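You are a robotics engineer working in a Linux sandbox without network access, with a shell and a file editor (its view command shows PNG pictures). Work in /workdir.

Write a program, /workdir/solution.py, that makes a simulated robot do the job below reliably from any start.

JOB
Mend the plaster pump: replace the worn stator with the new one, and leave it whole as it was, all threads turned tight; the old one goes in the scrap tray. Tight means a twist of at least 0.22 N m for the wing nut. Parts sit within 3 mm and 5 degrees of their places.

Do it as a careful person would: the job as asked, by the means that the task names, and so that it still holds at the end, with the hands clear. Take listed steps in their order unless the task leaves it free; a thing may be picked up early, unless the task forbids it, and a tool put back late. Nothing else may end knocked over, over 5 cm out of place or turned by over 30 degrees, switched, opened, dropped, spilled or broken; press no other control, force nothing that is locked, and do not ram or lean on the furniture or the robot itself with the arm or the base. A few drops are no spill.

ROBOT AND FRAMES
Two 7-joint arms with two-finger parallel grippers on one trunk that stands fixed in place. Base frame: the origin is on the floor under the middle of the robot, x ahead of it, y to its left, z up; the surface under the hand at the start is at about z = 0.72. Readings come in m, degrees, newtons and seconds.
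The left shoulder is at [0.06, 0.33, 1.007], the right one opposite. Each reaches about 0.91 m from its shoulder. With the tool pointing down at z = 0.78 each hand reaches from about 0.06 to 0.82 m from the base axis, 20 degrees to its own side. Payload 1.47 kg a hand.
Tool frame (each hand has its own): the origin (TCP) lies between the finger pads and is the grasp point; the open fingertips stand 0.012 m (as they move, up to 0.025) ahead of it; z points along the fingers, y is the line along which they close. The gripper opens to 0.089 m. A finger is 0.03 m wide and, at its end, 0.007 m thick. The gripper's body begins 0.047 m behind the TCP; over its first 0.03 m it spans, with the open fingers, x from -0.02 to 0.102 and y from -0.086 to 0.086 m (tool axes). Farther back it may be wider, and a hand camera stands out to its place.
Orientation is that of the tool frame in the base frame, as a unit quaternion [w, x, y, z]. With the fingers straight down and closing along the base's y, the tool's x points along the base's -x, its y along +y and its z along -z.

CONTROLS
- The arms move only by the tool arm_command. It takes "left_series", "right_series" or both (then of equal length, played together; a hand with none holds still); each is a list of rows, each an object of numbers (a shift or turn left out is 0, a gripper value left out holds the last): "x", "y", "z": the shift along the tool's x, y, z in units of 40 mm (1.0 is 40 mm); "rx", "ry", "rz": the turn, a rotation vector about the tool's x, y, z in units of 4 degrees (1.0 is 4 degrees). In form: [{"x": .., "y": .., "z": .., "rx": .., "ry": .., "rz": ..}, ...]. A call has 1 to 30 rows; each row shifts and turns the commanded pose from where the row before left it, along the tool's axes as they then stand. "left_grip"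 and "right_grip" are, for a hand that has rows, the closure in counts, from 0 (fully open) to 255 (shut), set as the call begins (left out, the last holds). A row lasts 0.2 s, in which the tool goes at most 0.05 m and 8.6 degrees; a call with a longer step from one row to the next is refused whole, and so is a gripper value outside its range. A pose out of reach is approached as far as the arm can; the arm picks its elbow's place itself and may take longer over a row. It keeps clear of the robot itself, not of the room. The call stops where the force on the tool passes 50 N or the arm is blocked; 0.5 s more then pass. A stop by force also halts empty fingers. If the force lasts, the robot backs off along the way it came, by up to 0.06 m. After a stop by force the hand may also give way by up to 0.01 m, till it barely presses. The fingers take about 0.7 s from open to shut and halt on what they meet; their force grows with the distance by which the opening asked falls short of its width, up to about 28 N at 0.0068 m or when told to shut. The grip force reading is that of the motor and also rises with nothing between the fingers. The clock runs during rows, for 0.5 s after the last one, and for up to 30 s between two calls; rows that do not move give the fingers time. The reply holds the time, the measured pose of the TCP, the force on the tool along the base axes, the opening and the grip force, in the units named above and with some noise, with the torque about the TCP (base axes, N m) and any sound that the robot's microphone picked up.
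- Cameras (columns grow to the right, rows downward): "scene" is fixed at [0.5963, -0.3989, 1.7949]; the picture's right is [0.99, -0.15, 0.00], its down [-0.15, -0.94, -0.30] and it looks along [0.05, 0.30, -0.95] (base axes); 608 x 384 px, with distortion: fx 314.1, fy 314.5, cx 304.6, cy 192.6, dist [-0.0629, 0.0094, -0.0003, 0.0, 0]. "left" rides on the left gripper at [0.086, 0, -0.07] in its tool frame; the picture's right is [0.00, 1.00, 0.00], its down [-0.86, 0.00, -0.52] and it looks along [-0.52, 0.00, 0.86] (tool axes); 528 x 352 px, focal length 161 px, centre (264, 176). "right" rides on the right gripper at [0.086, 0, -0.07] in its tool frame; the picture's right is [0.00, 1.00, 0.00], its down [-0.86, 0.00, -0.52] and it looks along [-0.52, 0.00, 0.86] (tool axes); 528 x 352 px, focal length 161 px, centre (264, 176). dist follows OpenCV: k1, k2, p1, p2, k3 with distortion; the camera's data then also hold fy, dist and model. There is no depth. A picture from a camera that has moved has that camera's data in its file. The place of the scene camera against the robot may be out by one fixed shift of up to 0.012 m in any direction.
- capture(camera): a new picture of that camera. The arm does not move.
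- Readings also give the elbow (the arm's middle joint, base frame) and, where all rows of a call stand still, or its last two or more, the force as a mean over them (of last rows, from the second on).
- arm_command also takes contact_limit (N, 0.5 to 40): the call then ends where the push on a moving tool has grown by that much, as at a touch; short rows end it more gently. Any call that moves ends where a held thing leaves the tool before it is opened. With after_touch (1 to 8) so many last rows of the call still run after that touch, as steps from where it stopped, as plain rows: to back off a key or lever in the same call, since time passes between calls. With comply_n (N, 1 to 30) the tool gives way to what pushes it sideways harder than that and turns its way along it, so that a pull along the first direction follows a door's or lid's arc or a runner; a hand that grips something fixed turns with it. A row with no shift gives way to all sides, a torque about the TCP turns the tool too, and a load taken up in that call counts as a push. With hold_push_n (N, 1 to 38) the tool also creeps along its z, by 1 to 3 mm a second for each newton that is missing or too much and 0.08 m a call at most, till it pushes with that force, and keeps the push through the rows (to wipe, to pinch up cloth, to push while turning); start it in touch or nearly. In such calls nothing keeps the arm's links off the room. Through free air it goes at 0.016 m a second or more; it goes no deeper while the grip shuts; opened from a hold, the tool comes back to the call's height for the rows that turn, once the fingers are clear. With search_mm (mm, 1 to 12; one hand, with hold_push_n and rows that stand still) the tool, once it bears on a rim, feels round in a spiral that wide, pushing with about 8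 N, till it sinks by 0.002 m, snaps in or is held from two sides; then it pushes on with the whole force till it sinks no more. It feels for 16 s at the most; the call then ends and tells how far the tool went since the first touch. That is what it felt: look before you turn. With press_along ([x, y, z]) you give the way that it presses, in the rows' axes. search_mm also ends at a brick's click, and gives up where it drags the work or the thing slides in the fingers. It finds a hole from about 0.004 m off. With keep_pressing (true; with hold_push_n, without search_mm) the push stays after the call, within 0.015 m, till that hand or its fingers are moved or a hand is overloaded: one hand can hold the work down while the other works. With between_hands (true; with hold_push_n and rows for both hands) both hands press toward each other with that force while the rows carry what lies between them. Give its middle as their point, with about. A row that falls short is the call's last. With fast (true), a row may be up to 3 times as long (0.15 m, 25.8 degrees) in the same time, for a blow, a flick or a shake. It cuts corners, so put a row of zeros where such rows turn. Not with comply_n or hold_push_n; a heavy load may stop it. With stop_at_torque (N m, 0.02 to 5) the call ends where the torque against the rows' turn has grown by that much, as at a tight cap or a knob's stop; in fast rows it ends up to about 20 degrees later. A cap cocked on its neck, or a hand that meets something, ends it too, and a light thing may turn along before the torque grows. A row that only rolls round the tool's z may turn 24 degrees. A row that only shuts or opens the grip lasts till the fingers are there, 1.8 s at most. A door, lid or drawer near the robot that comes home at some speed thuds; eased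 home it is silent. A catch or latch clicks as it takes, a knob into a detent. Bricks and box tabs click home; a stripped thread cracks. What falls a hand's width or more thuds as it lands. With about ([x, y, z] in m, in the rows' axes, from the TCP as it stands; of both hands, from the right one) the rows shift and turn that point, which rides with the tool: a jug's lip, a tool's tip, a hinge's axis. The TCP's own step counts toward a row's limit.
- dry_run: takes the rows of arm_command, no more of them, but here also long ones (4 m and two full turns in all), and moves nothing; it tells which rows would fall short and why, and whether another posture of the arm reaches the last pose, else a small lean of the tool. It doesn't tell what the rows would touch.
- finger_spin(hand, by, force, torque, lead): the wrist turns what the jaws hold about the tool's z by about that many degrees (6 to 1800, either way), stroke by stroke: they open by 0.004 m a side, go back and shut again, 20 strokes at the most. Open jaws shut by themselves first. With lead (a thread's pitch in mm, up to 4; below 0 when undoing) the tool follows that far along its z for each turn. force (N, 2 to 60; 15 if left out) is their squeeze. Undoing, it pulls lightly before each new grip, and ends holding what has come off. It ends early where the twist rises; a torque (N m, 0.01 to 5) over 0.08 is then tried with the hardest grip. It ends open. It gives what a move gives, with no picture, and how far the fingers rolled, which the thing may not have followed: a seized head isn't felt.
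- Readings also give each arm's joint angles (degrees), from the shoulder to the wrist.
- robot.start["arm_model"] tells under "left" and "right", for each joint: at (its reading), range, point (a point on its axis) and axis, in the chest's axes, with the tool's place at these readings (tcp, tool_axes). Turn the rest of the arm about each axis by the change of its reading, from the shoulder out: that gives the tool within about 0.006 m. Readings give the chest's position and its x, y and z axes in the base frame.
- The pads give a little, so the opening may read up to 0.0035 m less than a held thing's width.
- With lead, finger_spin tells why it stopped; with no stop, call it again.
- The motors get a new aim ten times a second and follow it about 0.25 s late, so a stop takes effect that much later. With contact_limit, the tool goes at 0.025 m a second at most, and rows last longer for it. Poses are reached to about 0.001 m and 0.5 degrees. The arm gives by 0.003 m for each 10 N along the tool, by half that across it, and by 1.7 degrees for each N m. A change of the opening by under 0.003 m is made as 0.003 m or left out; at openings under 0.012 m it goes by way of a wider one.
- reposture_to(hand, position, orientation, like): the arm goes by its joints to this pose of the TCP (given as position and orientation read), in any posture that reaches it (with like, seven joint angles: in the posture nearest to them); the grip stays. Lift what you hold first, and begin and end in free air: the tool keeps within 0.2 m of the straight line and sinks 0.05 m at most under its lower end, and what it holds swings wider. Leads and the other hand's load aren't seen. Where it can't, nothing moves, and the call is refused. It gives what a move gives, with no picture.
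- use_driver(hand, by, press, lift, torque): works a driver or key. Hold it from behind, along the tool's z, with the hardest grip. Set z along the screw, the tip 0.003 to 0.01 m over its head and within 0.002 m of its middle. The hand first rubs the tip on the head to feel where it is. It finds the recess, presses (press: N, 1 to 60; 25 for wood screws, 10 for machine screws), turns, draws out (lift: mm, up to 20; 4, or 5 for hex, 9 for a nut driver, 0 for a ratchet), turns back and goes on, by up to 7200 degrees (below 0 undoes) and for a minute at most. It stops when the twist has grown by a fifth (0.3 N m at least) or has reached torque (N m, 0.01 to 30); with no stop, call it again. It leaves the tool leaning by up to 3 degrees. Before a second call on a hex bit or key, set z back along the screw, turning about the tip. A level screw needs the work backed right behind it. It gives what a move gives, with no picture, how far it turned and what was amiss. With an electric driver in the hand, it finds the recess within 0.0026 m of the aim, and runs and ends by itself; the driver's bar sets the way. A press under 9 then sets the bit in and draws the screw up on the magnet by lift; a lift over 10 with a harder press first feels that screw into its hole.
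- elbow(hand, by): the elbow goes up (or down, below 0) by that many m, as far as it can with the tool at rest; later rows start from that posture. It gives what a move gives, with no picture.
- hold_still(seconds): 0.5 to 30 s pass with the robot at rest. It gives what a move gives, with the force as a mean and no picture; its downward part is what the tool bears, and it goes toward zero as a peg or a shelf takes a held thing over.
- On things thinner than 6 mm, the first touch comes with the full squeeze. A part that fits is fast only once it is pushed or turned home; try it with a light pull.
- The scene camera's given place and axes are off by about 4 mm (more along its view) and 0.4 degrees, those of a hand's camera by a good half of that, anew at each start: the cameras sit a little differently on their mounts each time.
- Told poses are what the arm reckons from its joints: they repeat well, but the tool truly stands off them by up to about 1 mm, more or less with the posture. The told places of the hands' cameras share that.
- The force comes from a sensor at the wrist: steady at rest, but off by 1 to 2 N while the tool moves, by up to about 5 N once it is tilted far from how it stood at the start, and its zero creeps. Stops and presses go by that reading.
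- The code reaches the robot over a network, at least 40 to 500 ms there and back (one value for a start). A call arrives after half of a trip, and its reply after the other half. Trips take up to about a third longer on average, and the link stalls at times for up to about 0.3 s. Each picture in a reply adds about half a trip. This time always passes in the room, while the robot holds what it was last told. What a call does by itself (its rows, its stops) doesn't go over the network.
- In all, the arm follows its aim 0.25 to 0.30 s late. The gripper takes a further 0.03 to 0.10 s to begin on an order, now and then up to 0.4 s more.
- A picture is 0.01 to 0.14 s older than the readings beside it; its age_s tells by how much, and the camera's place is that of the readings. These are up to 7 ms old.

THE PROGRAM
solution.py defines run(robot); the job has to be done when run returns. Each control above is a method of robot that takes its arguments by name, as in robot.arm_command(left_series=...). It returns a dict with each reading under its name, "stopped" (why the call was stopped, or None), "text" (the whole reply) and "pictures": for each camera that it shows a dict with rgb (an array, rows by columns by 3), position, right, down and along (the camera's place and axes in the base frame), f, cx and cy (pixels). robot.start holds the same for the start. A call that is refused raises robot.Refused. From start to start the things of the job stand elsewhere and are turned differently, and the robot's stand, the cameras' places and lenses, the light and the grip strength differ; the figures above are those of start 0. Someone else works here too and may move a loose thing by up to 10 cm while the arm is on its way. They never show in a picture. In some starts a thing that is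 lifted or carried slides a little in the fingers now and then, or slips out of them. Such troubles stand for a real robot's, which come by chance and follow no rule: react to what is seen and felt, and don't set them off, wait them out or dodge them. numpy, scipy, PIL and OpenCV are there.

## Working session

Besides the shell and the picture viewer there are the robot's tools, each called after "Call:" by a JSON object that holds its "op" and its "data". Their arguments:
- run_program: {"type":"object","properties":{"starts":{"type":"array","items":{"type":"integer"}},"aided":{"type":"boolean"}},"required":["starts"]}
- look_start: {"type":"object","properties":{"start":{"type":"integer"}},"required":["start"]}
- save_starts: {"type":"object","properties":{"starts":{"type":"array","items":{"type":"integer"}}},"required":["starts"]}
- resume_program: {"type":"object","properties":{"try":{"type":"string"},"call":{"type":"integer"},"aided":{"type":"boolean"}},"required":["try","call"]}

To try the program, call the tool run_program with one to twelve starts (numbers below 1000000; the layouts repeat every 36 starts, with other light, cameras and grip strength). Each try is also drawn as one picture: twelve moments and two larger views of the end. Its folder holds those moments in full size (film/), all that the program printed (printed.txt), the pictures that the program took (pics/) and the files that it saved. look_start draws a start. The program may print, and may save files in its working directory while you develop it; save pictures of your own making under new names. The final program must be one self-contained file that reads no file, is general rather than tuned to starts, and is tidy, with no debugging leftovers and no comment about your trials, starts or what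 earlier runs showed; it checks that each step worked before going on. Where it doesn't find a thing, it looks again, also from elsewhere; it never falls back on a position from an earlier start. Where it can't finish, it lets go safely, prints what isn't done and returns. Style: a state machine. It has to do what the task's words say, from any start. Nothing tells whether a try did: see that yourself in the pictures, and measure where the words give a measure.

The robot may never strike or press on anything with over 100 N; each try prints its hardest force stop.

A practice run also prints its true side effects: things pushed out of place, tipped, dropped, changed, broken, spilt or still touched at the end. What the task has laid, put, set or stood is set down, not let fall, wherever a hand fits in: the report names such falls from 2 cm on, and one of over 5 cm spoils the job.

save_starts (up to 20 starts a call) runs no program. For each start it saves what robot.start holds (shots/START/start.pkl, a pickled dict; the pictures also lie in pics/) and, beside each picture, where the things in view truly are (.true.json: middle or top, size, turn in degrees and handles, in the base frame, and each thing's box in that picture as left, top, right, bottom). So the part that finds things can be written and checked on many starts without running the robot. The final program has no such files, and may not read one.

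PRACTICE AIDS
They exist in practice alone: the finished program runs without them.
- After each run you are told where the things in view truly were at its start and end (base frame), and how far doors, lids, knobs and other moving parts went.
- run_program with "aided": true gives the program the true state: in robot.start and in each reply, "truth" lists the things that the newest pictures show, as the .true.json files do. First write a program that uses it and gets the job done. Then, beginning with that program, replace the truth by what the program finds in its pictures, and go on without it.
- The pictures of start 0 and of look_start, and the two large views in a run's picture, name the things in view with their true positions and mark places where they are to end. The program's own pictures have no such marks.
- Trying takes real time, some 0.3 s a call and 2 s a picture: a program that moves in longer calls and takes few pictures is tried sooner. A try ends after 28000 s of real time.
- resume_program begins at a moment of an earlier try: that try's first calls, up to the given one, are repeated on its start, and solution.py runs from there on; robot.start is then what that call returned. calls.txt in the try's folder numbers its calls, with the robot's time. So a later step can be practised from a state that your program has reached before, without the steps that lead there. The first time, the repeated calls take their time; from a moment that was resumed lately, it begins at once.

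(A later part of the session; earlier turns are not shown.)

```bash
cd /workdir; wc -l src/*; cat src/a_base.py src/e_arm.py
```

```text
  129 src/a_base.py
  129 src/b_view.py
  253 src/c_shape.py
  254 src/d_find.py
  242 src/e_arm.py
   55 src/f_room.py
  175 src/g_parts.py
  375 src/h_site.py
  334 src/i_job.py
 1946 total
"""Mend the plaster pump: swap the worn stator for the new one and close the pump again."""
import contextlib
import copy
import functools
import itertools
import math
from collections import namedtuple

import cv2
import numpy as np
from scipy import ndimage
from scipy.spatial.transform import Rotation

# ---------------------------------------------------------------- sizes (m)

BENCH = 0.72                    # height of the bench top
ROD_X = 0.058                   # tie rods, from the pump's middle
ROD_TOP = BENCH + 0.149
STATOR_R, STATOR_H = 0.025, 0.100
STATOR_SEAT = BENCH + 0.026     # underside of a fitted stator
FLANGE_SEAT = BENCH + 0.122     # underside of the fitted flange's ring
PLATE_TOP, SPOUT_TOP = 0.014, 0.054     # above the flange's underside
PLATE_WIDTH = 0.0616
NUT_SEAT = FLANGE_SEAT + PLATE_TOP
WING_THICKNESS = 0.0044
PITCH = 0.00125                 # of the rods' thread
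THREAD = 6 * 360                # degrees from a nut's seat to the end of the thread
TRAY_FLOOR, TRAY_RIM = BENCH + 0.004, BENCH + 0.035
TRAY_X, TRAY_Y = 0.073, 0.078   # its walls, from its middle

UP = np.array([0.0, 0.0, 1.0])


# ---------------------------------------------------------------- geometry

def turn(axis, degrees):
    """Rotation matrix about a coordinate axis ('x', 'y' or 'z')."""
    return Rotation.from_euler(axis, degrees, degrees=True).as_matrix()


def from_rotvec(vector):
    return cv2.Rodrigues(np.asarray(vector, float))[0]


def levelling(direction):
    """The least turn that brings a direction to the vertical."""
    axis = np.cross(direction, UP) + (1e-9, 0, 0)
    return from_rotvec(axis / np.linalg.norm(axis) * math.acos(np.clip(direction[2], -1, 1)))


def wrap(degrees, period=360.0):
    return (degrees + period / 2) % period - period / 2


def bearing(vector):
    return math.degrees(math.atan2(vector[1], vector[0]))


def unit(vectors):
    return vectors / (np.linalg.norm(vectors, axis=-1, keepdims=True) + 1e-12)


def dot(a, b):
    return (a * b).sum(-1)


def at_height(point, z):
    return np.array([point[0], point[1], z])


def apart(a, b):
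    """Horizontal distance."""
    return math.hypot(a[0] - b[0], a[1] - b[1])


class Pose:
    """A place and an orientation."""

    def __init__(self, p, R=None):
        self.p = np.array(p, float)
        self.R = np.eye(3) if R is None else np.array(R, float)

    @classmethod
    def upright(cls, point, z, yaw=0.0):
        return cls(at_height(point, z), turn('z', yaw))

    def __call__(self, points):
        return np.asarray(points) @ self.R.T + self.p

    def __mul__(self, other):
        return Pose(self(other.p), self.R @ other.R)

    def inverse(self):
        return Pose(-self.R.T @ self.p, self.R.T)

    def shifted(self, shift):
        return Pose(self.p + shift, self.R)

    def lifted(self, height):
        return self.shifted(UP * height)

    def turned(self, point, axis, degrees):
        """Turned about an axis through a point."""
        R = from_rotvec(np.asarray(axis) * math.radians(degrees))
        return Pose(R @ (self.p - point) + point, R @ self.R)

    @property
    def yaw(self):
        return bearing(self.R[:, 0])

    @property
    def lean(self):
        """Angle between its z and the vertical, either way up."""
        return math.degrees(math.acos(min(1.0, abs(self.R[2, 2]))))


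HALF_TURN = Pose((0, 0, 0), turn('z', 180))


def angle_between(a, b):
    """The turn, in degrees, from one pose to another."""
    return math.degrees(math.acos(np.clip((np.trace(a.R.T @ b.R) - 1) / 2, -1, 1)))


def tool_pose(point, heading, pitch=0.0):
    """Fingers down, the camera toward `heading`; with pitch the fingers swing that way too."""
    return Pose(point, turn('z', heading) @ turn('x', 180) @ turn('y', pitch))


# ---------------------------------------------------------------- the arm

OPEN, NARROW, SHUT = 0, 110, 255        # jaw counts; NARROW turns past a nut's wings and the spout beside it
FULL_OPENING = 0.0888
UPPER_ARM, FOREARM, WRIST_OFFSET, HAND = 0.2977, 0.3512, 0.076, 0.247
FOREARM_KINK = math.radians(12.75)      # of the forearm's axis, against the line from elbow to wrist


class Trouble(Exception):
    """A step went wrong; the machine frees the hand, looks again and retries."""


class OutOfReach(Trouble):
    """The arm is stretched, or a joint is at its end."""


class Impasse(Trouble):
    """Retrying would not help."""


def heading_of(pose):
    return bearing(pose.R[:, 1]) + 90


def released(width):
    """How wide the jaws open round a thing of this width."""
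    return min(width + 0.024, FULL_OPENING)


def counts(opening):
    return round(SHUT * (1 - opening / FULL_OPENING))


class Arm:
    """One arm, moved by absolute poses of its tool."""

    def __init__(self, robot, hand):
        self.robot, self.hand = robot, hand
        self.side = 1 if hand == 'left' else -1
        self.shoulder = np.array([0.06, 0.33 * self.side, 1.007])
        self.mount = np.zeros(6)        # correction of the camera's seat
        self.grip = OPEN
        self.carried = None             # the opening with which the jaws took their load
        self._read(robot.start)
        self.aim = self.pose

    def _read(self, reply):
        w, x, y, z = reply[f'{self.hand}_orientation']
        self.pose = Pose(reply[f'{self.hand}_position'], Rotation.from_quat([x, y, z, w]).as_matrix())
        self.force = np.array(reply[f'{self.hand}_ft_force'])
        self.twist = reply[f'{self.hand}_torque'][2]
        self.opening = reply[f'{self.hand}_opening']
        self.joints = reply[f'{self.hand}_joint angles']
        self.stopped = reply.get('stopped')
        self.fell_short = 'out of reach' in reply.get('text', '')
        self.leant = 'leant on' in reply.get('text', '')

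    def look(self):
        picture = self.robot.capture(camera=self.hand)['pictures'][self.hand]
        return View(picture, self.opening + (0.012 if self.carried else 0), self.mount)

    def azimuth(self, point):
        return bearing(np.asarray(point) - self.shoulder)

    def roll_of(self, pose):
        """How far the wrist is rolled from the middle of its range."""
        return wrap(heading_of(pose) - self.azimuth(pose.p))

    def within(self, point, least, most):
        """The point, moved level toward or away from the shoulder till it lies so far from it."""
        distance = apart(point, self.shoulder)
        return at_height(self.shoulder + (point - self.shoulder) * np.clip(distance, least, most) / distance, point[2])

    def postures(self, poses):
        """With the elbow up: the wrist's place, the forearm's direction, and whether the joints have room to spare."""
        x, _, z = np.array([pose.R for pose in poses]).reshape(-1, 3, 3).transpose(2, 0, 1)
        knuckle = forearm = np.array([pose.p for pose in poses]).reshape(-1, 3) - HAND * z - self.shoulder
        for _ in range(4):
            offset = unit(forearm - dot(forearm, z)[:, None] * z)
            wrist = knuckle - WRIST_OFFSET * offset
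            stretch, ahead = np.linalg.norm(wrist, axis=1), unit(wrist * (1, 1, 0))
            bend = np.arccos(np.minimum((stretch ** 2 + FOREARM ** 2 - UPPER_ARM ** 2) / (2 * stretch * FOREARM), 1))
            slope = (np.arcsin(wrist[:, 2] / stretch) - bend - FOREARM_KINK)[:, None]
            forearm = ahead * np.cos(slope) + UP * np.sin(slope)
        easy = ((stretch < 0.642) & (dot(wrist, ahead) > 0.18) & (z[:, 2] < -0.35) & (dot(forearm, z) < 0.94)
                & (dot(unit(np.cross(forearm, z)), np.cross(UP, ahead)) > -0.2) & (dot(offset, x) > -0.96))
        return wrist + self.shoulder, forearm, easy

    def reaches(self, poses):
        return self.postures(poses)[2]

    def forearm_room(self, poses, prisms):
        """For each pose of the tool, how far the wrist and the forearm stay from these prisms."""
        wrist, forearm, _ = self.postures(poses)
        axis = wrist[:, None] - forearm[:, None] * np.arange(0, 0.2, 0.04)[:, None]
        corners = np.concatenate([prism.corners for prism in prisms])
        corners = corners[corners[:, 2] > BENCH + 0.04]
        girth = 0.085 + 0.02 * np.sin(np.radians([pose.lean for pose in poses]))
        return np.linalg.norm(axis[:, :, None] - corners, axis=-1).min((1, 2)) - girth

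    @property
    def contorted(self):
        return abs(self.joints[0]) > 110 or abs(self.joints[2]) > 70 or self.joints[5] < 0

    def path(self, start, end, step=0.045, degrees=8.0):
        """Poses along the straight way, the wrist rolling through the middle of its range."""
        headings = [self.azimuth(pose.p) + self.roll_of(pose) for pose in (start, end)]
        tilts = [Rotation.from_matrix(tool_pose(UP, heading).R.T @ pose.R).as_rotvec()
                 for heading, pose in zip(headings, (start, end))]
        angle = abs(headings[1] - headings[0]) + math.degrees(np.linalg.norm(tilts[1] - tilts[0]))
        count = math.ceil(max(np.linalg.norm(end.p - start.p) / step, angle / degrees, 1))
        return [tool_pose(start.p + t * (end.p - start.p), headings[0] + t * (headings[1] - headings[0]))
                * Pose((0, 0, 0), from_rotvec(tilts[0] + t * (tilts[1] - tilts[0])))
                for t in np.arange(1, count + 1) / count]

    def route(self, start, end, step):
        """The straight way, or, if more of it is within reach, one that passes an upright pose."""
        straight = self.path(start, end, step)
        middle = straight[len(straight) // 2]
        via = tool_pose(self.within(middle.p, 0.35, 0.55), heading_of(middle))
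        return min(straight, self.path(start, via, step) + self.path(via, end, step),
                   key=lambda way: max(2, np.sum(~self.reaches(way))))

    def _command(self, poses, grip, options):
        rows, aim = [], self.aim
        for pose in poses:
            change = aim.inverse() * pose
            shift = np.round(change.p, 4)
            angles = np.round(Rotation.from_matrix(change.R).as_rotvec(degrees=True), 1)
            aim = aim * Pose(shift, from_rotvec(np.radians(angles)))
            rows.append(dict(zip(('x', 'y', 'z', 'rx', 'ry', 'rz'), np.r_[shift / 0.04, angles / 4].tolist())))
        options = {f'{self.hand}_series': rows, **options}
        if grip is not None:
            options[f'{self.hand}_grip'] = grip
        self._read(self.robot.arm_command(**options))
        self.aim, self.grip = aim, self.grip if grip is None else grip

    def follow(self, poses, grip=None, **options):
        """Go through these poses, a row each. True if a stop asked for in `options` ended the way."""
        for first in range(0, len(poses), 30):
            start, end = self.aim, poses[:first + 30][-1]
            self._command(poses[first:first + 30], grip, options)
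            if self.stopped:
                self.aim = Pose(self.pose.p, start.R) if np.allclose(start.R, self.aim.R, atol=0.01) else self.pose
            if self.fell_short:
                self.aim = self.pose
            if self.slipped:
                raise Trouble('the part slipped ' + ('in the fingers' if self.grips else 'out of the fingers'))
            if self.fell_short and (np.linalg.norm(self.pose.p - end.p) > 0.01 or angle_between(self.pose, end) > 5):
                raise OutOfReach('the arm does not get there')
            if self.leant and self.aim.p[2] < start.p[2]:
                raise Trouble('the arm touched something')
            if self.stopped and not options:
                raise Trouble(f'the arm was stopped ({self.stopped})')
            if self.stopped:
                return True
        return False

    def move(self, goal, step=0.045, **options):
        return self.follow(self.path(self.aim, goal, step), **options)

    def align(self, goal):
        """Move to a pose in free air, then take out what the readings show to be left."""
        self.move(goal, 0.02)
        if np.linalg.norm(self.pose.p - goal.p) > 0.0004 or angle_between(self.pose, goal) > 0.25:
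            self.aim = self.pose
            self.move(goal, 0.02)
        if np.linalg.norm(self.pose.p - goal.p) > 0.004:
            raise OutOfReach('the arm does not get there')

    def back_off(self, distance):
        with contextlib.suppress(OutOfReach):
            self.move(self.aim * Pose((0, 0, -distance)), 0.02)

    def feel(self, rise, limit=4.0, step=0.003):
        """Go straight up or down, slowly; True if something was met on the way."""
        with contextlib.suppress(OutOfReach):
            return self.move(self.aim.lifted(rise), step, contact_limit=limit)
        return False

    def tug(self):
        """Pull the held part up lightly; True if it stays put."""
        height = self.pose.p[2]
        self.feel(0.012, step=0.002)
        return self.pose.p[2] - height < 0.002

    def wiggle_in(self, push, reach_mm):
        """Press down and feel round until the held part sinks onto its pin."""
        self.follow([self.aim] * 3, hold_push_n=push, search_mm=reach_mm, press_along=(-self.aim.R[2]).tolist())
        self.aim = Pose(self.pose.p, self.aim.R)

    def roll(self, degrees, rise=0.0, grip=None, per_row=22.5, axis=None, **options):
        """Set the jaws, then turn about the vertical, anticlockwise from above, through the TCP or `axis`."""
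        count = max(1, math.ceil(abs(degrees) / per_row))
        axis = self.aim.p if axis is None else axis
        poses = [self.aim.turned(axis, UP, t * degrees).lifted(t * rise) for t in np.arange(1, count + 1) / count]
        return self.follow([self.aim] * (0 if grip is None else 3) + poses, grip, **options)

    def pause(self, grip=None):
        self.follow([self.aim] * 2, grip)

    def jaws(self, grip):
        self.carried = None
        self.pause(grip)

    def take(self, width=None):
        """Shut the jaws; True if they hold something, and if a width is given, something about so wide."""
        self.jaws(SHUT)
        if self.grips and (width is None or abs(self.opening - width) < 0.35 * width):
            self.carried = self.opening
        return bool(self.carried)

    def release(self):
        if self.grip == SHUT:
            self.jaws(counts(released(self.opening)))

    @property
    def grips(self):
        return self.grip == SHUT and self.opening > 0.002

    @property
    def slipped(self):
        return bool(self.carried) and abs(self.opening - self.carried) > 0.003

    def home(self, point):
        """Go to a point high in free air, in the posture that leaves the wrist most room."""
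        azimuth = self.azimuth(point)
        goal = tool_pose(point, azimuth)
        x, y, z, w = Rotation.from_matrix(goal.R).as_quat().tolist()
        self._read(self.robot.reposture_to(hand=self.hand, position=goal.p.tolist(), orientation=[w, x, y, z],
                                           like=[-self.side * azimuth, 20, 0, 90, 0, 70, 0]))
        self.aim = self.pose

    def stow(self):
        """Draw the hand up and back, clear of the bench and of the other arm."""
        nearer = Pose(at_height(self.within(self.aim.p, 0.0, 0.45), max(self.aim.p[2], 1.08)), self.aim.R)
        with contextlib.suppress(OutOfReach):
            if self.feel(max(0.0, 1.0 - self.aim.p[2]), 10, 0.005) or self.move(nearer, 0.01, contact_limit=10):
                raise Trouble('the hand met something on its way back')
        self.home(np.array([0.3, 0.36 * self.side, 1.2]))
```

```bash
cd /workdir; cat src/f_room.py src/g_parts.py
```

```text
# ---------------------------------------------------------------- room to move

@functools.lru_cache
def hand_points(opening):
    """Points on the fingers and on the rest of the hand, in the tool's frame."""
    half, tip = opening / 2, fingertip(opening)
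    fingers = [(x, side * y, z) for side in (-1, 1) for x in (-0.015, 0, 0.015)
               for y, z in ((half, tip), (half + 0.007, tip), (half + 0.012, 0), (0.035 + 0.6 * half, -0.028))]
    links = [(x * (0.02 - 0.012 * abs(y)), y * (0.057 + 0.7 * half), z)
             for x in (-1, 1) for y in np.linspace(-1, 1, 11) for z in (-0.044, -0.075)]
    camera = [(x, y, z) for x in np.linspace(0.035, 0.108, 5) for y in (-0.025, 0, 0.025) for z in (-0.06, -0.1)]
    wrist = [(x, y, z) for z in (-0.08, -0.1, -0.125, -0.15, -0.18, -0.22, -0.28)
             for x, y in circle(np.interp(-z, (0.1, 0.17, 0.22), (0.056, 0.06, 0.075)), corners=16)]
    return np.array(fingers), np.array(links + camera + wrist)


class Bench:
    """Where the bench is bare. Whatever else stands on it is taken to be as tall as it is wide."""

    def __init__(self, views, centre, known, loose):
        self.views = [view.mask(loose) for view in views]       # how it looks without the loose parts
        self.grid = Grid(centre, 0.55, 0.005)
        wood, seen = self.grid.layers([view.mask(known) for view in views], 'wood', BENCH)
        covered = np.zeros(wood.shape[1:], np.uint8)
        for prism in known:
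            cells = np.array(self.grid.index(prism.corners)).T[:, ::-1]
            cv2.fillConvexPoly(covered, cv2.convexHull(cells.astype(np.int32)), 1)
        covered = ndimage.binary_dilation(covered, iterations=5)
        covered |= ndimage.binary_dilation(covered, iterations=6) & ~seen.any(0)
        self.free = self._margins(wood.any(0) | covered, centre)
        self.firm = self._margins((wood.sum(0) > 0.5 * seen.sum(0)) | covered, centre)

    def _margins(self, bare, centre):
        """Each cell's distance from the rim of the bare patch about the centre; below 0 outside."""
        bare = ndimage.binary_opening(ndimage.binary_closing(bare), iterations=2)
        labels = ndimage.label(bare)[0]
        bare = labels == labels[self.grid.index(centre)]
        return (ndimage.distance_transform_edt(bare) - ndimage.distance_transform_edt(~bare)) * self.grid.cell

    def footing(self, points):
        return self.firm[self.grid.index(points)]

    def room(self, points, prisms):
        """For each set of points (last axis but one), the least distance to what stands on the bench.

        Where the bench is not bare there may be just its edge, so that counts less than a known thing."""
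        height = points[..., 2] - BENCH
        room = np.maximum(self.free[self.grid.index(points)] + np.maximum(height - 0.05, 0) / 3, height - 0.27)
        room = np.maximum(room, room / 10)
        for prism in prisms:
            near = np.all((points > prism.corners.min(0) - 0.04) & (points < prism.corners.max(0) + 0.04), -1)
            room[near] = np.minimum(room[near], prism.distance(points[near]))
        return np.minimum(room.min(-1), 0.04)


# ---------------------------------------------------------------- the parts and how to take them

# A handle's `across` is None if it is round; the fingertips go `depth` past its point. The fingers may close
# on it askew by one of its `twists`, and so turn the part. Let go within `leeway` of a stance, a part falls into it.
Handle = namedtuple('Handle', 'point across width depth twists', defaults=[(0,)])
Stance = namedtuple('Stance', 'up leeway worth')
Grasp = namedtuple('Grasp', 'tool in_hand width worth cost')
AWKWARD, HALFWAY, UPRIGHT, READY = 1, 2, 3, 4       # worths: how near a stance or a grasp brings a part to its seat
LEANS = np.array([(turn('y', pitch) @ turn('x', aside)).T @ -UP     # the vertical as the leaning tool sees it
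                  for pitch in range(-45, 66, 5) for aside in range(-40, 41, 10)])


class Part:
    """A loose part: where it is, and how it is or can be held."""

    MOST_MISSES = 10
    handles = stances = ()

    def __init__(self, name, kind, seat, place='pump'):
        self.name, self.kind, self.shape, self.seat = name, kind, kind.shape, seat
        self.place = place          # 'pump', 'bench', 'tray', 'hand', 'fallen', 'hemmed in' or 'astray'
        self.pose = seat            # where it is, or was last
        self.in_hand = None         # its pose in the tool's frame
        self.not_at = []            # where it was reached for in vain
        self.glimpses = []          # close views taken since it last stirred
        self.fell = False           # whether it last left the hand by falling
        self.most_lean = 67         # of the hand, in setting it down

    @property
    def middle(self):
        return self.pose(self.shape.middle)

    @property
    def stands(self):
        return self.pose.R[2, 2] > 0.999

    def ready(self, in_hand, width):
        """Whether it can go onto the pump when held like this."""
        raise NotImplementedError

    def perches(self):
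        """Groups of poses in which it could be left threaded on the rotor or the rods."""
        return [[self.seat * Pose((x, 0, z)) for z in np.arange(0, 0.09, 0.006)] for x in (0, -ROD_X, ROD_X)]

    def lose(self, glimpses=()):
        self.place, self.glimpses = 'astray', list(glimpses)
        self.not_at.append(self.middle)

    def missed(self, how, glimpses=()):
        """The trouble to raise when it is not to be had where it was thought to be."""
        self.lose(glimpses)
        return (Impasse if len(self.not_at) > self.MOST_MISSES else Trouble)(f'the {self.name} {how}')

    def stuck(self):
        """The trouble to raise when it withstands a pull."""
        return Trouble(f'the {self.name} does not come free')

    def hold(self, tool):
        self.in_hand, self.place = tool.inverse() * self.pose, 'hand'
        self.not_at, self.glimpses, self.fell = [], [], False

    def stance(self, in_hand, width):
        """The best way to set it down when held like this: worth, cost, and the part's direction that is then up."""
        aims = np.array([in_hand.R @ stance.up for stance in self.stances])
        ups = np.r_[aims, LEANS]
        fingers, body = (np.min([(hand_points(opening)[k] @ ups.T).min(0) for opening in (width, released(width))], 0)
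                         for k in (0, 1))
        fall = np.maximum((in_hand(self.shape.corners) @ ups.T).min(0) - np.minimum(fingers, body - 0.008), 0)[:, None]
        lean = np.degrees(np.arccos(np.clip(-ups[:, 2:], -1, 1)))
        off = np.degrees(np.arccos(np.clip(ups @ aims.T, -1, 1)))
        leeway, worth = np.array([stance[1:] for stance in self.stances]).T
        worths = np.where((off <= leeway) & (fall < np.where(worth < UPRIGHT, 0.008, 0.001)), worth, -1)
        worths = np.where(lean < self.most_lean, worths, -2)
        costs = 0.0002 * off + 0.004 * abs(ups[:, 1:2]) + 4e-6 * np.maximum(lean - 10, 0) ** 2 + 2 * fall
        best = np.unravel_index(np.argmax(worths - costs), worths.shape)
        return worths[best], costs[best], ups[best[0]] @ in_hand.R

    def grasps(self, pose):
        """All ways to close the fingers on its handles without meeting the floor or the rest of it."""
        floor, grasps = max(BENCH, self.shape.lowest(pose)) + 0.001, []
        for handle in self.handles:
            point, width, tip = pose(handle.point), handle.width, fingertip(handle.width)
            tips = np.c_[rectangle(0.03, width), np.full(4, tip)]
            for across, pitch in itertools.product(self.closing_lines(pose, handle), (0, 15, -15, 30, -30, 45, 55)):
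                lean = from_rotvec((-math.asin(across[2]), 0, 0)) @ turn('y', pitch)
                tool = tool_pose(point, bearing(across) + 90) * Pose(lean[:, 2] * (handle.depth - tip), lean)
                if tool(tips)[:, 2].min() < floor:
                    tool = tool * Pose((0.009 * np.sign(pitch), 0, 0))
                    tool = tool.lifted(max(0.0, floor - tool(tips)[:, 2].min()))
                in_hand = tool.inverse() * pose
                x, y, z = in_hand(self.shape.body).T
                in_the_way = (abs(x) < 0.016) & (abs(y) > width / 2 + 0.002) & (z < tip) | (z < -0.042)
                if in_hand(handle.point)[2] < tip - 0.002 and not in_the_way.any():
                    worth, cost = (READY, 0) if self.ready(in_hand, width) else self.stance(in_hand, width)[:2]
                    grasps += [Grasp(tool.turned(point, UP, twist), in_hand, width, worth, cost + 0.0005 * abs(twist))
                               for twist in handle.twists]
        return grasps

    @staticmethod
    def closing_lines(pose, handle):
        """The directions, level or nearly, along which the fingers can close on a handle."""
        if handle.across:
            lines = [pose.R @ handle.across * sign for sign in (1, -1)]
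        else:
            axis = pose.R[:, 2]
            level = turn('z', bearing(axis) + 90)[:, 0]
            lines = [from_rotvec(axis * angle) @ level for angle in np.radians(np.arange(0, 360, 15))]
        return [line for line in lines if abs(line[2]) < 0.51]


class Nut(Part):
    GRIP = 0.038                    # TCP over the underside, with the fingertips just above the hub
    handles = (Handle((0, 0, 0.018), (0, 1, 0), WING_THICKNESS, 0.0046, (0, -28, 28)),
               Handle((0, 0, 0.0065), (0, 1, 0), 0.0168, 0.005, (0, -25, 25)),
               Handle((0, 0, 0.0155), (1, 0, 0), 0.039, 0.009),
               Handle((0, 0, 0.0113), (0, 0, 1), 0.028, 0.009, (0, -22, 22, -45, 45)))
    stances = [Stance(turn('x', tilt * sign)[2], leeway, worth) for sign in (1, -1)
               for tilt, leeway, worth in ((0, 28, UPRIGHT), (80, 28, HALFWAY), (125, 22, AWKWARD), (180, 20, 0))]

    def __init__(self, seat):
        super().__init__('wing nut', WING_NUT, seat)
        self.turned = 0.0           # degrees up from its seat
        self.down = self.tight = False

    def ready(self, in_hand, width):
        return width < 2 * WING_THICKNESS and in_hand.R[2, 2] < -0.998

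    def stuck(self):
        self.turned = min(self.turned, THREAD - 180)        # the thread has it
        return super().stuck()

    def perches(self):
        return [[self.seat * Pose(UP * z, turn('z', yaw)) for z in np.arange(0, 0.014, 0.002)
                 for yaw in range(0, 180, 12)]]

    @staticmethod
    def closing_lines(pose, handle):
        """It is so low that both fingertips have to go down to the floor."""
        lines = Part.closing_lines(pose, handle)
        return lines if handle.width == WING_THICKNESS else [unit(line * (1, 1, 0)) for line in lines]


class Flange(Part):
    handles = (Handle((0, 0, 0.009), (0, 1, 0), PLATE_WIDTH, 0.0064), Handle((0, 0, 0.044), None, 0.032, 0.012))
    stances = [Stance(turn('x', tilt * sign)[2], leeway, worth) for sign in (1, -1)
               for tilt, leeway, worth in ((0, 35, UPRIGHT), (111, 33, HALFWAY), (180, 20, 0))]

    def ready(self, in_hand, width):
        return width > 0.05 and in_hand.R[2, 2] < -0.85


class Stator(Part):
    """It is the same either way up."""

    handles = tuple(Handle((0, 0, z), None, 2 * STATOR_R, 0.0226) for z in (0.015, 0.022, 0.05, 0.078, 0.085))
    stances = ([Stance(UP * sign, 1, UPRIGHT) for sign in (1, -1)]
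               + [Stance((x, y, 0), 12, HALFWAY) for x, y in circle(1, corners=36)])

    @property
    def stands(self):
        return self.pose.lean < 2

    def ready(self, in_hand, width):
        return in_hand.lean < 35 and abs(in_hand.inverse().p[2] - STATOR_H / 2) > 0.033

    def hold(self, tool):
        if self.pose.R[:, 2] @ tool.R[:, 2] > 0:
            self.pose = self.pose * Pose(UP * STATOR_H, turn('x', 180))
        super().hold(tool)


class WornStator(Stator):
    stances = [stance._replace(worth=UPRIGHT) for stance in Stator.stances]     # in the tray it may lie
```

```bash
cd /workdir; cat src/h_site.py
```

```text
# ---------------------------------------------------------------- handling

class Site:
    """The bench with the pump and its parts, and the arm's ways of finding and moving them."""

    HOVER = 0.06
    HIGH = 0.98                     # the hand clears the pump at this height, loaded or not
    BACK = Pose((0, 0, -HOVER))

    def __init__(self, arm, pump):
        self.arm, self.pump = arm, pump
        self.tray = self.bench = None
        self.nuts = [Nut(pump * Pose((x, 0, NUT_SEAT - BENCH))) for x in (-ROD_X, ROD_X)]
        self.flange = Flange('flange', OUTLET_FLANGE, pump.lifted(FLANGE_SEAT - BENCH))
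        self.worn = WornStator('worn stator', WORN_STATOR, pump.lifted(STATOR_SEAT - BENCH))
        self.new = Stator('new stator', NEW_STATOR, self.worn.seat, 'astray')
        self.parts = self.nuts + [self.flange, self.worn, self.new]
        self.failed = []            # tool poses that were tried in vain

    def at(self, place):
        return next((part for part in self.parts if part.place == place), None)

    def prisms(self, without=None):
        """Everything known to stand on the bench."""
        prisms = FRAME.placed(self.pump) + (TRAY.placed(self.tray) if self.tray else [])
        for part in self.parts:
            if part is not without and part.place not in ('hand', 'astray'):
                prisms += part.shape.placed(part.pose)
        return prisms

    def in_tray(self, part):
        body = (self.tray.inverse() * part.pose)(part.shape.body)
        return abs(body[:, :2]).max() < 0.084 and body[:, 2].min() < 0.012

    # -- planning

    def tray_room(self, tools, fingers):
        """How far the fingers stay over the tray's rim, or on the same side of its wall as the point they close on."""
        def outside(points):
            return (abs(self.tray.inverse()(points)[..., :2]) - (TRAY_X, TRAY_Y)).max(-1)

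        side = np.sign(outside(np.array([[tool.p] for tool in tools])))
        return np.maximum(side * outside(fingers) - 0.002, fingers[..., 2] - TRAY_RIM).min(1)

    def rate(self, tools, widths, part):
        """For each tool pose, the room that the open hand has on its ways in and out, and a merit to choose by."""
        room, merit = np.full((2, len(tools)), -np.inf)
        stages = [stage for tool in tools for stage in (tool, tool * self.BACK, tool.lifted(self.HIGH - tool.p[2]))]
        usable = np.flatnonzero(self.arm.reaches(stages).reshape(-1, 3).all(1))
        if len(usable):
            tools, prisms = [tools[i] for i in usable], self.prisms(part)
            hands = [hand_points(released(width)) for width in np.broadcast_to(widths, room.shape)[usable]]
            fingers, body = (np.array([tool(hand[k]) for tool, hand in zip(tools, hands)]) for k in (0, 1))
            back = np.array([[-self.HOVER * tool.R[:, 2]] for tool in tools])
            columns = [prism.column for prism in prisms]
            rooms = [self.bench.room(fingers + shift + rise, prisms) + 0.006
                     for shift in (0, back) for rise in (0, 0.04 * UP)]
            rooms += [self.bench.room(body + shift, columns) for shift in (0, back)]
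            rooms += [body[..., 2].min(1) - BENCH, self.tray_room(tools, fingers) + 0.004,
                      self.arm.forearm_room(tools, prisms)]
            room[usable] = np.min(rooms, axis=0)
            repeats = [sum(math.exp(-(apart(tool.p, other.p) / 0.04) ** 2 - (angle_between(tool, other) / 35) ** 2)
                           for other in self.failed) for tool in tools]
            merit[usable] = (np.minimum(room[usable], 0.02) + 8 * np.minimum(room[usable] - 0.004, 0)
                             - [0.0002 * tool.lean + 0.00003 * abs(self.arm.roll_of(tool)) + 0.03 * count
                                for tool, count in zip(tools, repeats)])
        return room, merit

    def best_grasp(self, part):
        """The best way to take a part, and the room that the hand has then."""
        grasps = [grasp for grasp in part.grasps(part.pose)
                  if part.place != 'pump' or (grasp.worth, grasp.cost) == (READY, 0)]
        room, merit = self.rate([grasp.tool for grasp in grasps], [grasp.width for grasp in grasps], part)
        merit += [0.045 * worth - cost - 0.1 * apart(tool.p, part.middle) - 0.01 * abs(tool.R[2, 1])
                  for tool, _, _, worth, cost in grasps]
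        return max(zip(merit, grasps, room), key=lambda choice: choice[0], default=(0, None, -np.inf))[1:]

    def hemmed_in(self, part):
        """Whether it is a nut that lies so close by the pump that the hand has little room at it."""
        low = part.middle[2] < BENCH + 0.045 and apart(part.middle, self.pump.p) < 0.15
        return isinstance(part, Nut) and low and not self.in_tray(part) and self.best_grasp(part)[1] < 0.006

    def in_the_way(self, part):
        """A loose neighbour that has to be moved before the hand has room at a part, or None."""
        room = self.best_grasp(part)[1]
        for other in sorted(self.parts, key=lambda other: apart(other.middle, part.middle)):
            if room < 0 and other is not part and other.place != 'pump' and apart(other.middle, part.middle) < 0.15:
                place, other.place = other.place, 'hand'
                gain = self.best_grasp(part)[1] - room
                other.place = place
                if gain > 0.003 and self.best_grasp(other)[1] > max(room, -0.005):
                    return other
        return None

    def rest_for(self, part):
        """The best way to set the held part down: its worth, and the part's pose on the plane z = 0."""
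        worth, _, up = part.stance(part.in_hand, self.arm.opening)
        return worth, part.shape.resting(levelling(up))

    def parking(self, part, worth, rest):
        """A pose for the held part on bare bench near the pump, if possible with room to take it better; or None."""
        def handy(pose):
            tools = [pose * rest.lifted(BENCH).inverse() * grasp.tool for grasp in better]
            return not better or self.rate(tools, [grasp.width for grasp in better], part)[0].max() > 0.004

        steps = np.arange(-0.3, 0.31, 0.025)
        spots = self.pump(np.array([(x, y, 0) for x in steps for y in steps]))
        fallen = [other.middle for other in self.parts if other.place in ('fallen', 'hemmed in')]
        spots = [spot for spot in spots[self.bench.footing(spots) > 0.04]
                 if apart(spot, self.arm.shoulder) < 0.66 and apart(spot, self.tray.p) > 0.1
                 and all(apart(spot, other) > 0.15 for other in fallen)]
        poses = [Pose.upright(spot, BENCH, yaw) * rest for spot in spots for yaw in range(0, 360, 30)]
        points = np.array([pose(part.shape.body) for pose in poses])
        room, footing = self.bench.room(points, self.prisms()), self.bench.footing(points).min(1)
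        keep = np.flatnonzero((room > 0.015) & (footing > 0.015))
        others = [other.pose.p for other in self.parts if other.place == 'bench']
        hand_room, merit = self.rate([poses[i] * part.in_hand.inverse() for i in keep], self.arm.opening, part)
        merit += [0.5 * room[i] + 0.2 * min(footing[i], 0.09) - 0.08 * apart(poses[i].p, self.pump.p)
                  + 0.15 * min([0.09] + [apart(poses[i].p, other) for other in others]) for i in keep]
        lying = part.kind.bedded(rest.lifted(BENCH), 45)
        better = [grasp for grasp in part.grasps(lying) if grasp.worth > worth]
        least = min((grasp.cost for grasp in better), default=0)
        better = [grasp for grasp in better if grasp.cost < least + 0.01]
        poses = [poses[keep[index]] for index in np.argsort(-merit)[:200] if hand_room[index] > 0]
        return next(filter(handy, poses), poses[0] if poses else None)

    def travel(self, goal, exactly=True, grip=None):
        """Up, across as low as leaves room, and down to a pose; where that is tight, by feel and with this grip."""
        arm, load, columns = self.arm, self.at('hand'), [prism.column for prism in self.prisms()]
        start, step = arm.aim, 0.03 if load else 0.045
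        points = hand = np.concatenate(hand_points(arm.opening))
        if load:        # it may slide down in the fingers on the way
            points = np.r_[hand, load.in_hand(load.shape.body), load.in_hand(load.shape.body) + (0, 0, 0.012)]
        short = apart(start.p, goal.p) < 0.015 and angle_between(start, goal) < 18
        for height in np.arange(min(max(start.p[2], goal.p[2]), self.HIGH), 1.1, 0.01):
            ends = [Pose(at_height(pose.p, max(height, pose.p[2])), pose.R) for pose in (start, goal)]
            across = arm.path(*ends, step) if short else arm.route(*ends, step)
            swept = np.array([pose(points) for pose in ends[:1] + across])
            swept = np.r_[swept, (swept[1:] + swept[:-1]) / 2]
            if short or (swept[:, :len(hand), 2].min() > BENCH + STATOR_H + 0.015
                         and self.bench.room(swept, columns).min() > 0.016):
                break
        way = arm.path(start, ends[0], step) + [ends[0]] + across + [ends[1]]
        if self.bench.room(goal(points), columns) > 0.012:
            arm.follow(way + arm.path(ends[1], goal, step))
        elif arm.follow(way) or arm.move(goal, 0.005, grip=grip, contact_limit=5):
            raise Trouble('the hand met something on its way down')
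        if exactly:
            arm.align(goal)

    # -- looking

    def scan(self, point):
        """Three views all round from over a point, or from as near to it as the arm gets."""
        arm = self.arm
        spot = arm.within(point, 0.28, 0.63)
        spot[2] = 0.97 if self.bench.footing(spot) > 0.03 else 1.03
        way = -1 if arm.roll_of(arm.aim) > 0 else 1
        self.travel(tool_pose(spot, arm.azimuth(spot) - 120 * way), exactly=False)
        arm.jaws(OPEN)
        views = [arm.look()]
        for _ in range(2):
            arm.roll(120 * way)
            views.append(arm.look())
        return views

    def update_tray(self, views):
        """Take the tray's place from these views; True if it has been moved."""
        before = self.tray
        self.tray = find_tray([view.mask(FRAME.placed(self.pump)) for view in views], before.p, 0.15) or before
        return apart(self.tray.p, before.p) > 0.012

    def check_loose(self, views, point, reach):
        """See from views over a point whether the tray and the larger loose parts near it still are in place."""
        self.update_tray(views)
        for part in (self.flange, self.worn, self.new):
            if part.place in ('bench', 'tray') and not part.not_at and apart(part.middle, point) < reach:
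                if not part.kind.confirm(views, part.pose, self.prisms(part)):
                    part.lose()

    def search(self, part, views, near, reach):
        """The part's pose in these views: on the bench, on another thing, or on or over its seat; else None."""
        def odds(points):
            weight = np.interp(self.bench.footing(points), [-0.1, -0.04, 0.003, 0.008], [0.1, 0.35, 0.35, 1])
            misses = sum(np.linalg.norm(points - spot[:2], axis=-1) < 0.02 for spot in part.not_at)
            weight = weight * 0.6 ** np.maximum(misses - 1, 0)
            return weight / (1 + (np.linalg.norm(points - near[:2], axis=-1) / reach) ** 2)

        kind, prisms = part.kind, self.prisms(part)
        grid = kind.grid(near, 1.5 * reach)
        spots = kind.spots(views, self.bench.views, grid, BENCH, prisms, odds(grid.xy))
        beneath = prisms if isinstance(part, Nut) else FRAME.placed(self.pump) + TRAY.placed(self.tray)
        for ledge in (prism for prism in beneath if prism.is_ledge):
            grid = kind.grid(ledge.corners.mean(0), 0.15)
            spots += kind.spots(views, self.bench.views, grid, ledge.top, prisms, odds(grid.xy) * ledge.covers(grid.xy))
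        spots.sort(key=lambda spot: -spot[0])
        fits = [fit for rank, (_, spot) in enumerate(spots[:6])
                for fit in kind.fits(views, spot, kind.rests + kind.leans * (rank < 3), prisms)]
        if apart(near, part.seat.p) < 0.16:
            fits += filter(None, [kind.settle(poses, views, kind.girth, prisms, FREE) for poses in part.perches()])
        for other in self.parts:
            if other is not part and other.place != 'astray' and isinstance(other, Nut) <= isinstance(part, Nut):
                least = 0.005 + 1.4 * kind.girth
                fits = [fit for fit in fits if np.linalg.norm(other.middle - fit[1](part.shape.middle)) > least]
        best = max(fits, key=lambda fit: fit[0] * odds(fit[1](part.shape.middle)[:2]), default=None)
        return best and kind.bedded(best[1], 22 if isinstance(part, Nut) else 8)

    def find(self, part):
        """Look for a part from over its last place, then from all round the pump."""
        lookouts = [part.middle] + list(self.pump([(0, 0.05, 0), (0, -0.2, 0), (-0.2, 0, 0), (0.2, 0, 0),
                                                   (0.3, -0.25, 0), (-0.25, -0.25, 0)]))
        for point in lookouts:
            views = self.scan(point)
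            self.check_loose(views, point, 0.2)
            pose = self.search(part, views + part.glimpses, point, 0.3)
            if pose and apart(pose.p, point) > 0.13:
                pose = self.look_closer(part, pose)
            if pose:
                part.pose = min(pose, pose * HALF_TURN, key=lambda same: angle_between(same, part.pose))
                return
        raise Impasse(f'the {part.name} is not to be found')

    def look_closer(self, part, rough):
        """The pose of a part that was seen from afar, now from right over it; None if it is not there."""
        views = self.scan(rough.p)
        pose = self.search(part, views, rough.p, 0.1)
        if not pose or apart(pose.p, rough.p) > 0.13:
            pose = part.kind.confirm(views, rough, self.prisms(part))
        if not pose:
            part.not_at.append(rough(part.shape.middle))
        return pose

    def read_wings(self, nut, views):
        """See how the wings of a nut on its thread stand."""
        poses = [Pose.upright(nut.seat.p, nut.pose.p[2], yaw) for yaw in range(0, 180, 10)]
        nut.pose = refine(NUT, sweep(NUT, poses, views, 0, 1, self.prisms(nut))[0][1], views, (5,))[0]

    def measure_load(self):
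        """See how the held part sits between the fingers now; a nut is hidden by them."""
        arm, part = self.arm, self.at('hand')
        if not isinstance(part, Nut):
            pose = part.kind.held(arm.look(), arm.pose, arm.pose * part.in_hand)
            if pose:
                part.in_hand = arm.pose.inverse() * pose

    # -- moving parts

    def close_in(self, part):
        """Lower the open fingers round a part, after a last look at a loose one; gives the grasp."""
        arm, loose = self.arm, part.place != 'pump'
        grasp, room = self.best_grasp(part)
        if room < -0.015:
            raise part.missed('lies where the hand cannot get at it')
        tool = grasp.tool
        self.failed.append(tool)
        self.travel(tool * self.BACK, exactly=not loose, grip=counts(released(grasp.width)))
        if loose:
            part.place = 'astray'
            views = [arm.look()]
            seen = part.kind.confirm(views, part.pose, self.prisms(part))
            if not seen:
                raise part.missed('is not where it was', views)
            if isinstance(part, Stator) and part.stands:
                seen = Pose(seen.p, part.pose.R)
            tool = seen * part.pose.inverse() * tool
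            part.pose = tool * grasp.in_hand
            arm.align(tool * self.BACK)
        for opening in (released(grasp.width), grasp.width + 0.009):    # narrower jaws may slip past a neighbour
            arm.jaws(counts(opening))
            touched = arm.move(tool, 0.005, contact_limit=5)
            short = np.linalg.norm(arm.pose.p - tool.p)
            if touched:
                arm.back_off(0.002)
            if not touched or short < 0.003:
                self.failed.pop()
                return grasp
        if loose and short < 0.015:
            return grasp._replace(worth=0)      # any hold will do to bring it into the open
        raise part.missed('was not reached: the fingers met something')

    def pick(self, part):
        """Take a part and raise it a little. True if it is held so that it can go onto the pump."""
        grasp = self.close_in(part)
        if not self.arm.take(grasp.width if grasp.worth >= UPRIGHT else None):
            raise part.missed('was not caught by the fingers')
        part.hold(self.arm.pose)
        if part is self.flange and self.worn.place == 'pump' and apart(part.pose.p, part.seat.p) < 0.002:
            self.measure_load()
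            part.seat = self.arm.pose * part.in_hand
        if self.arm.feel(0.03, 15, 0.005):
            self.let_go(part, part.pose, 'astray')
            raise part.stuck()
        self.arm.pause()        # a grip that is failing shows in the opening
        return grasp.worth == READY

    def let_go(self, part, pose, place):
        """Open the fingers where the part now stands and draw the hand back."""
        self.arm.release()
        part.pose, part.place = pose, place
        self.arm.back_off(self.HOVER)

    def put_down(self, part, pose, place):
        """Carry the held part over a pose and lower it until it bears."""
        arm = self.arm
        self.failed.append(pose * part.in_hand.inverse())
        self.travel(pose.lifted(0.045) * part.in_hand.inverse(), exactly=False)
        self.measure_load()
        tool = pose * part.in_hand.inverse()
        arm.align(tool.lifted(0.03))
        if not arm.feel(-0.055, step=0.002):
            raise Trouble(f'the {part.name} found no footing')
        if place != 'astray':       # a place where it was only laid on its way up is not the first choice again
            self.failed.pop()
        self.let_go(part, part.kind.bedded(pose, 45), place if abs(arm.pose.p[2] - tool.p[2]) < 0.008 else 'astray')

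    def park(self, part):
        """Set the held part on the bench, as nearly upright as there is room for the hand to lean."""
        while part.most_lean > 0:
            worth, rest = self.rest_for(part)
            pose = self.parking(part, worth, rest)
            if pose:
                return self.put_down(part, pose, 'bench' if worth == UPRIGHT else 'astray')
            part.most_lean -= 15
        raise Impasse(f'there is no room to put the {part.name} down')

    def over_seat(self, part, height):
        """Hold the part straight over its seat; False if the way it is held leaves the hand no room there."""
        yaws = range(0, 360, 15 if isinstance(part, Stator) else 180)
        seats = [part.seat * Pose((0, 0, 0), turn('z', yaw)) for yaw in yaws]
        for spare in (0.012, 0.0):
            self.measure_load()
            tools = [seat * part.in_hand.inverse() for seat in seats]
            room, merit = self.rate(tools, self.arm.opening, part)
            merit[0] += 0.015 if part is self.flange else 0     # the same way round as it was
            index = np.argmax(merit) if spare else index
            if room[index] < 0.002 or tools[index].lean > 35:
                return False
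            self.travel(tools[index].lifted(height + spare), exactly=not spare)
        return True

    def push_home(self, part, push, reach_mm):
        """Lower the held part onto its seat, feeling round wherever it catches, and let go once it is seen home."""
        def gap():
            return (arm.pose * part.in_hand).p[2] - part.seat.p[2]

        arm = self.arm
        for attempt in range(7):
            if attempt % 2:
                arm.wiggle_in(push, reach_mm)
            else:
                arm.feel(-gap() - 0.008, push, 0.004)
            self.measure_load()
            if abs(gap()) < 0.0025:
                return self.let_go(part, part.seat, 'pump')
        raise Trouble(f'the {part.name} does not go home')

    def screw(self, nut, degrees, per_row=22.5, **options):
        """One stroke of up to half a turn, after a fresh grip if the wrist needs it. True if a stop ended it."""
        arm = self.arm
        roll, way = arm.roll_of(arm.aim), math.copysign(1, degrees)
        arm.carried, nut.place = None, 'astray'     # till the stroke is known to have gone well
        if way * roll > 45:
            arm.roll(-180 * way, grip=NARROW)
            roll -= 180 * way
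        degrees = way * min(abs(degrees), 100 - way * roll)
        before = heading_of(arm.aim)
        stopped = arm.roll(degrees, PITCH * degrees / 360, SHUT, per_row, **options)
        if abs(arm.opening - WING_THICKNESS) > 0.0025:
            raise Trouble('the fingers missed the wings')
        nut.place = 'pump'
        nut.turned += degrees + wrap(heading_of(arm.aim) - before - degrees)
        nut.pose = Pose.upright(nut.seat.p, NUT_SEAT + PITCH * min(nut.turned, THREAD) / 360, heading_of(arm.aim))
        return stopped
```

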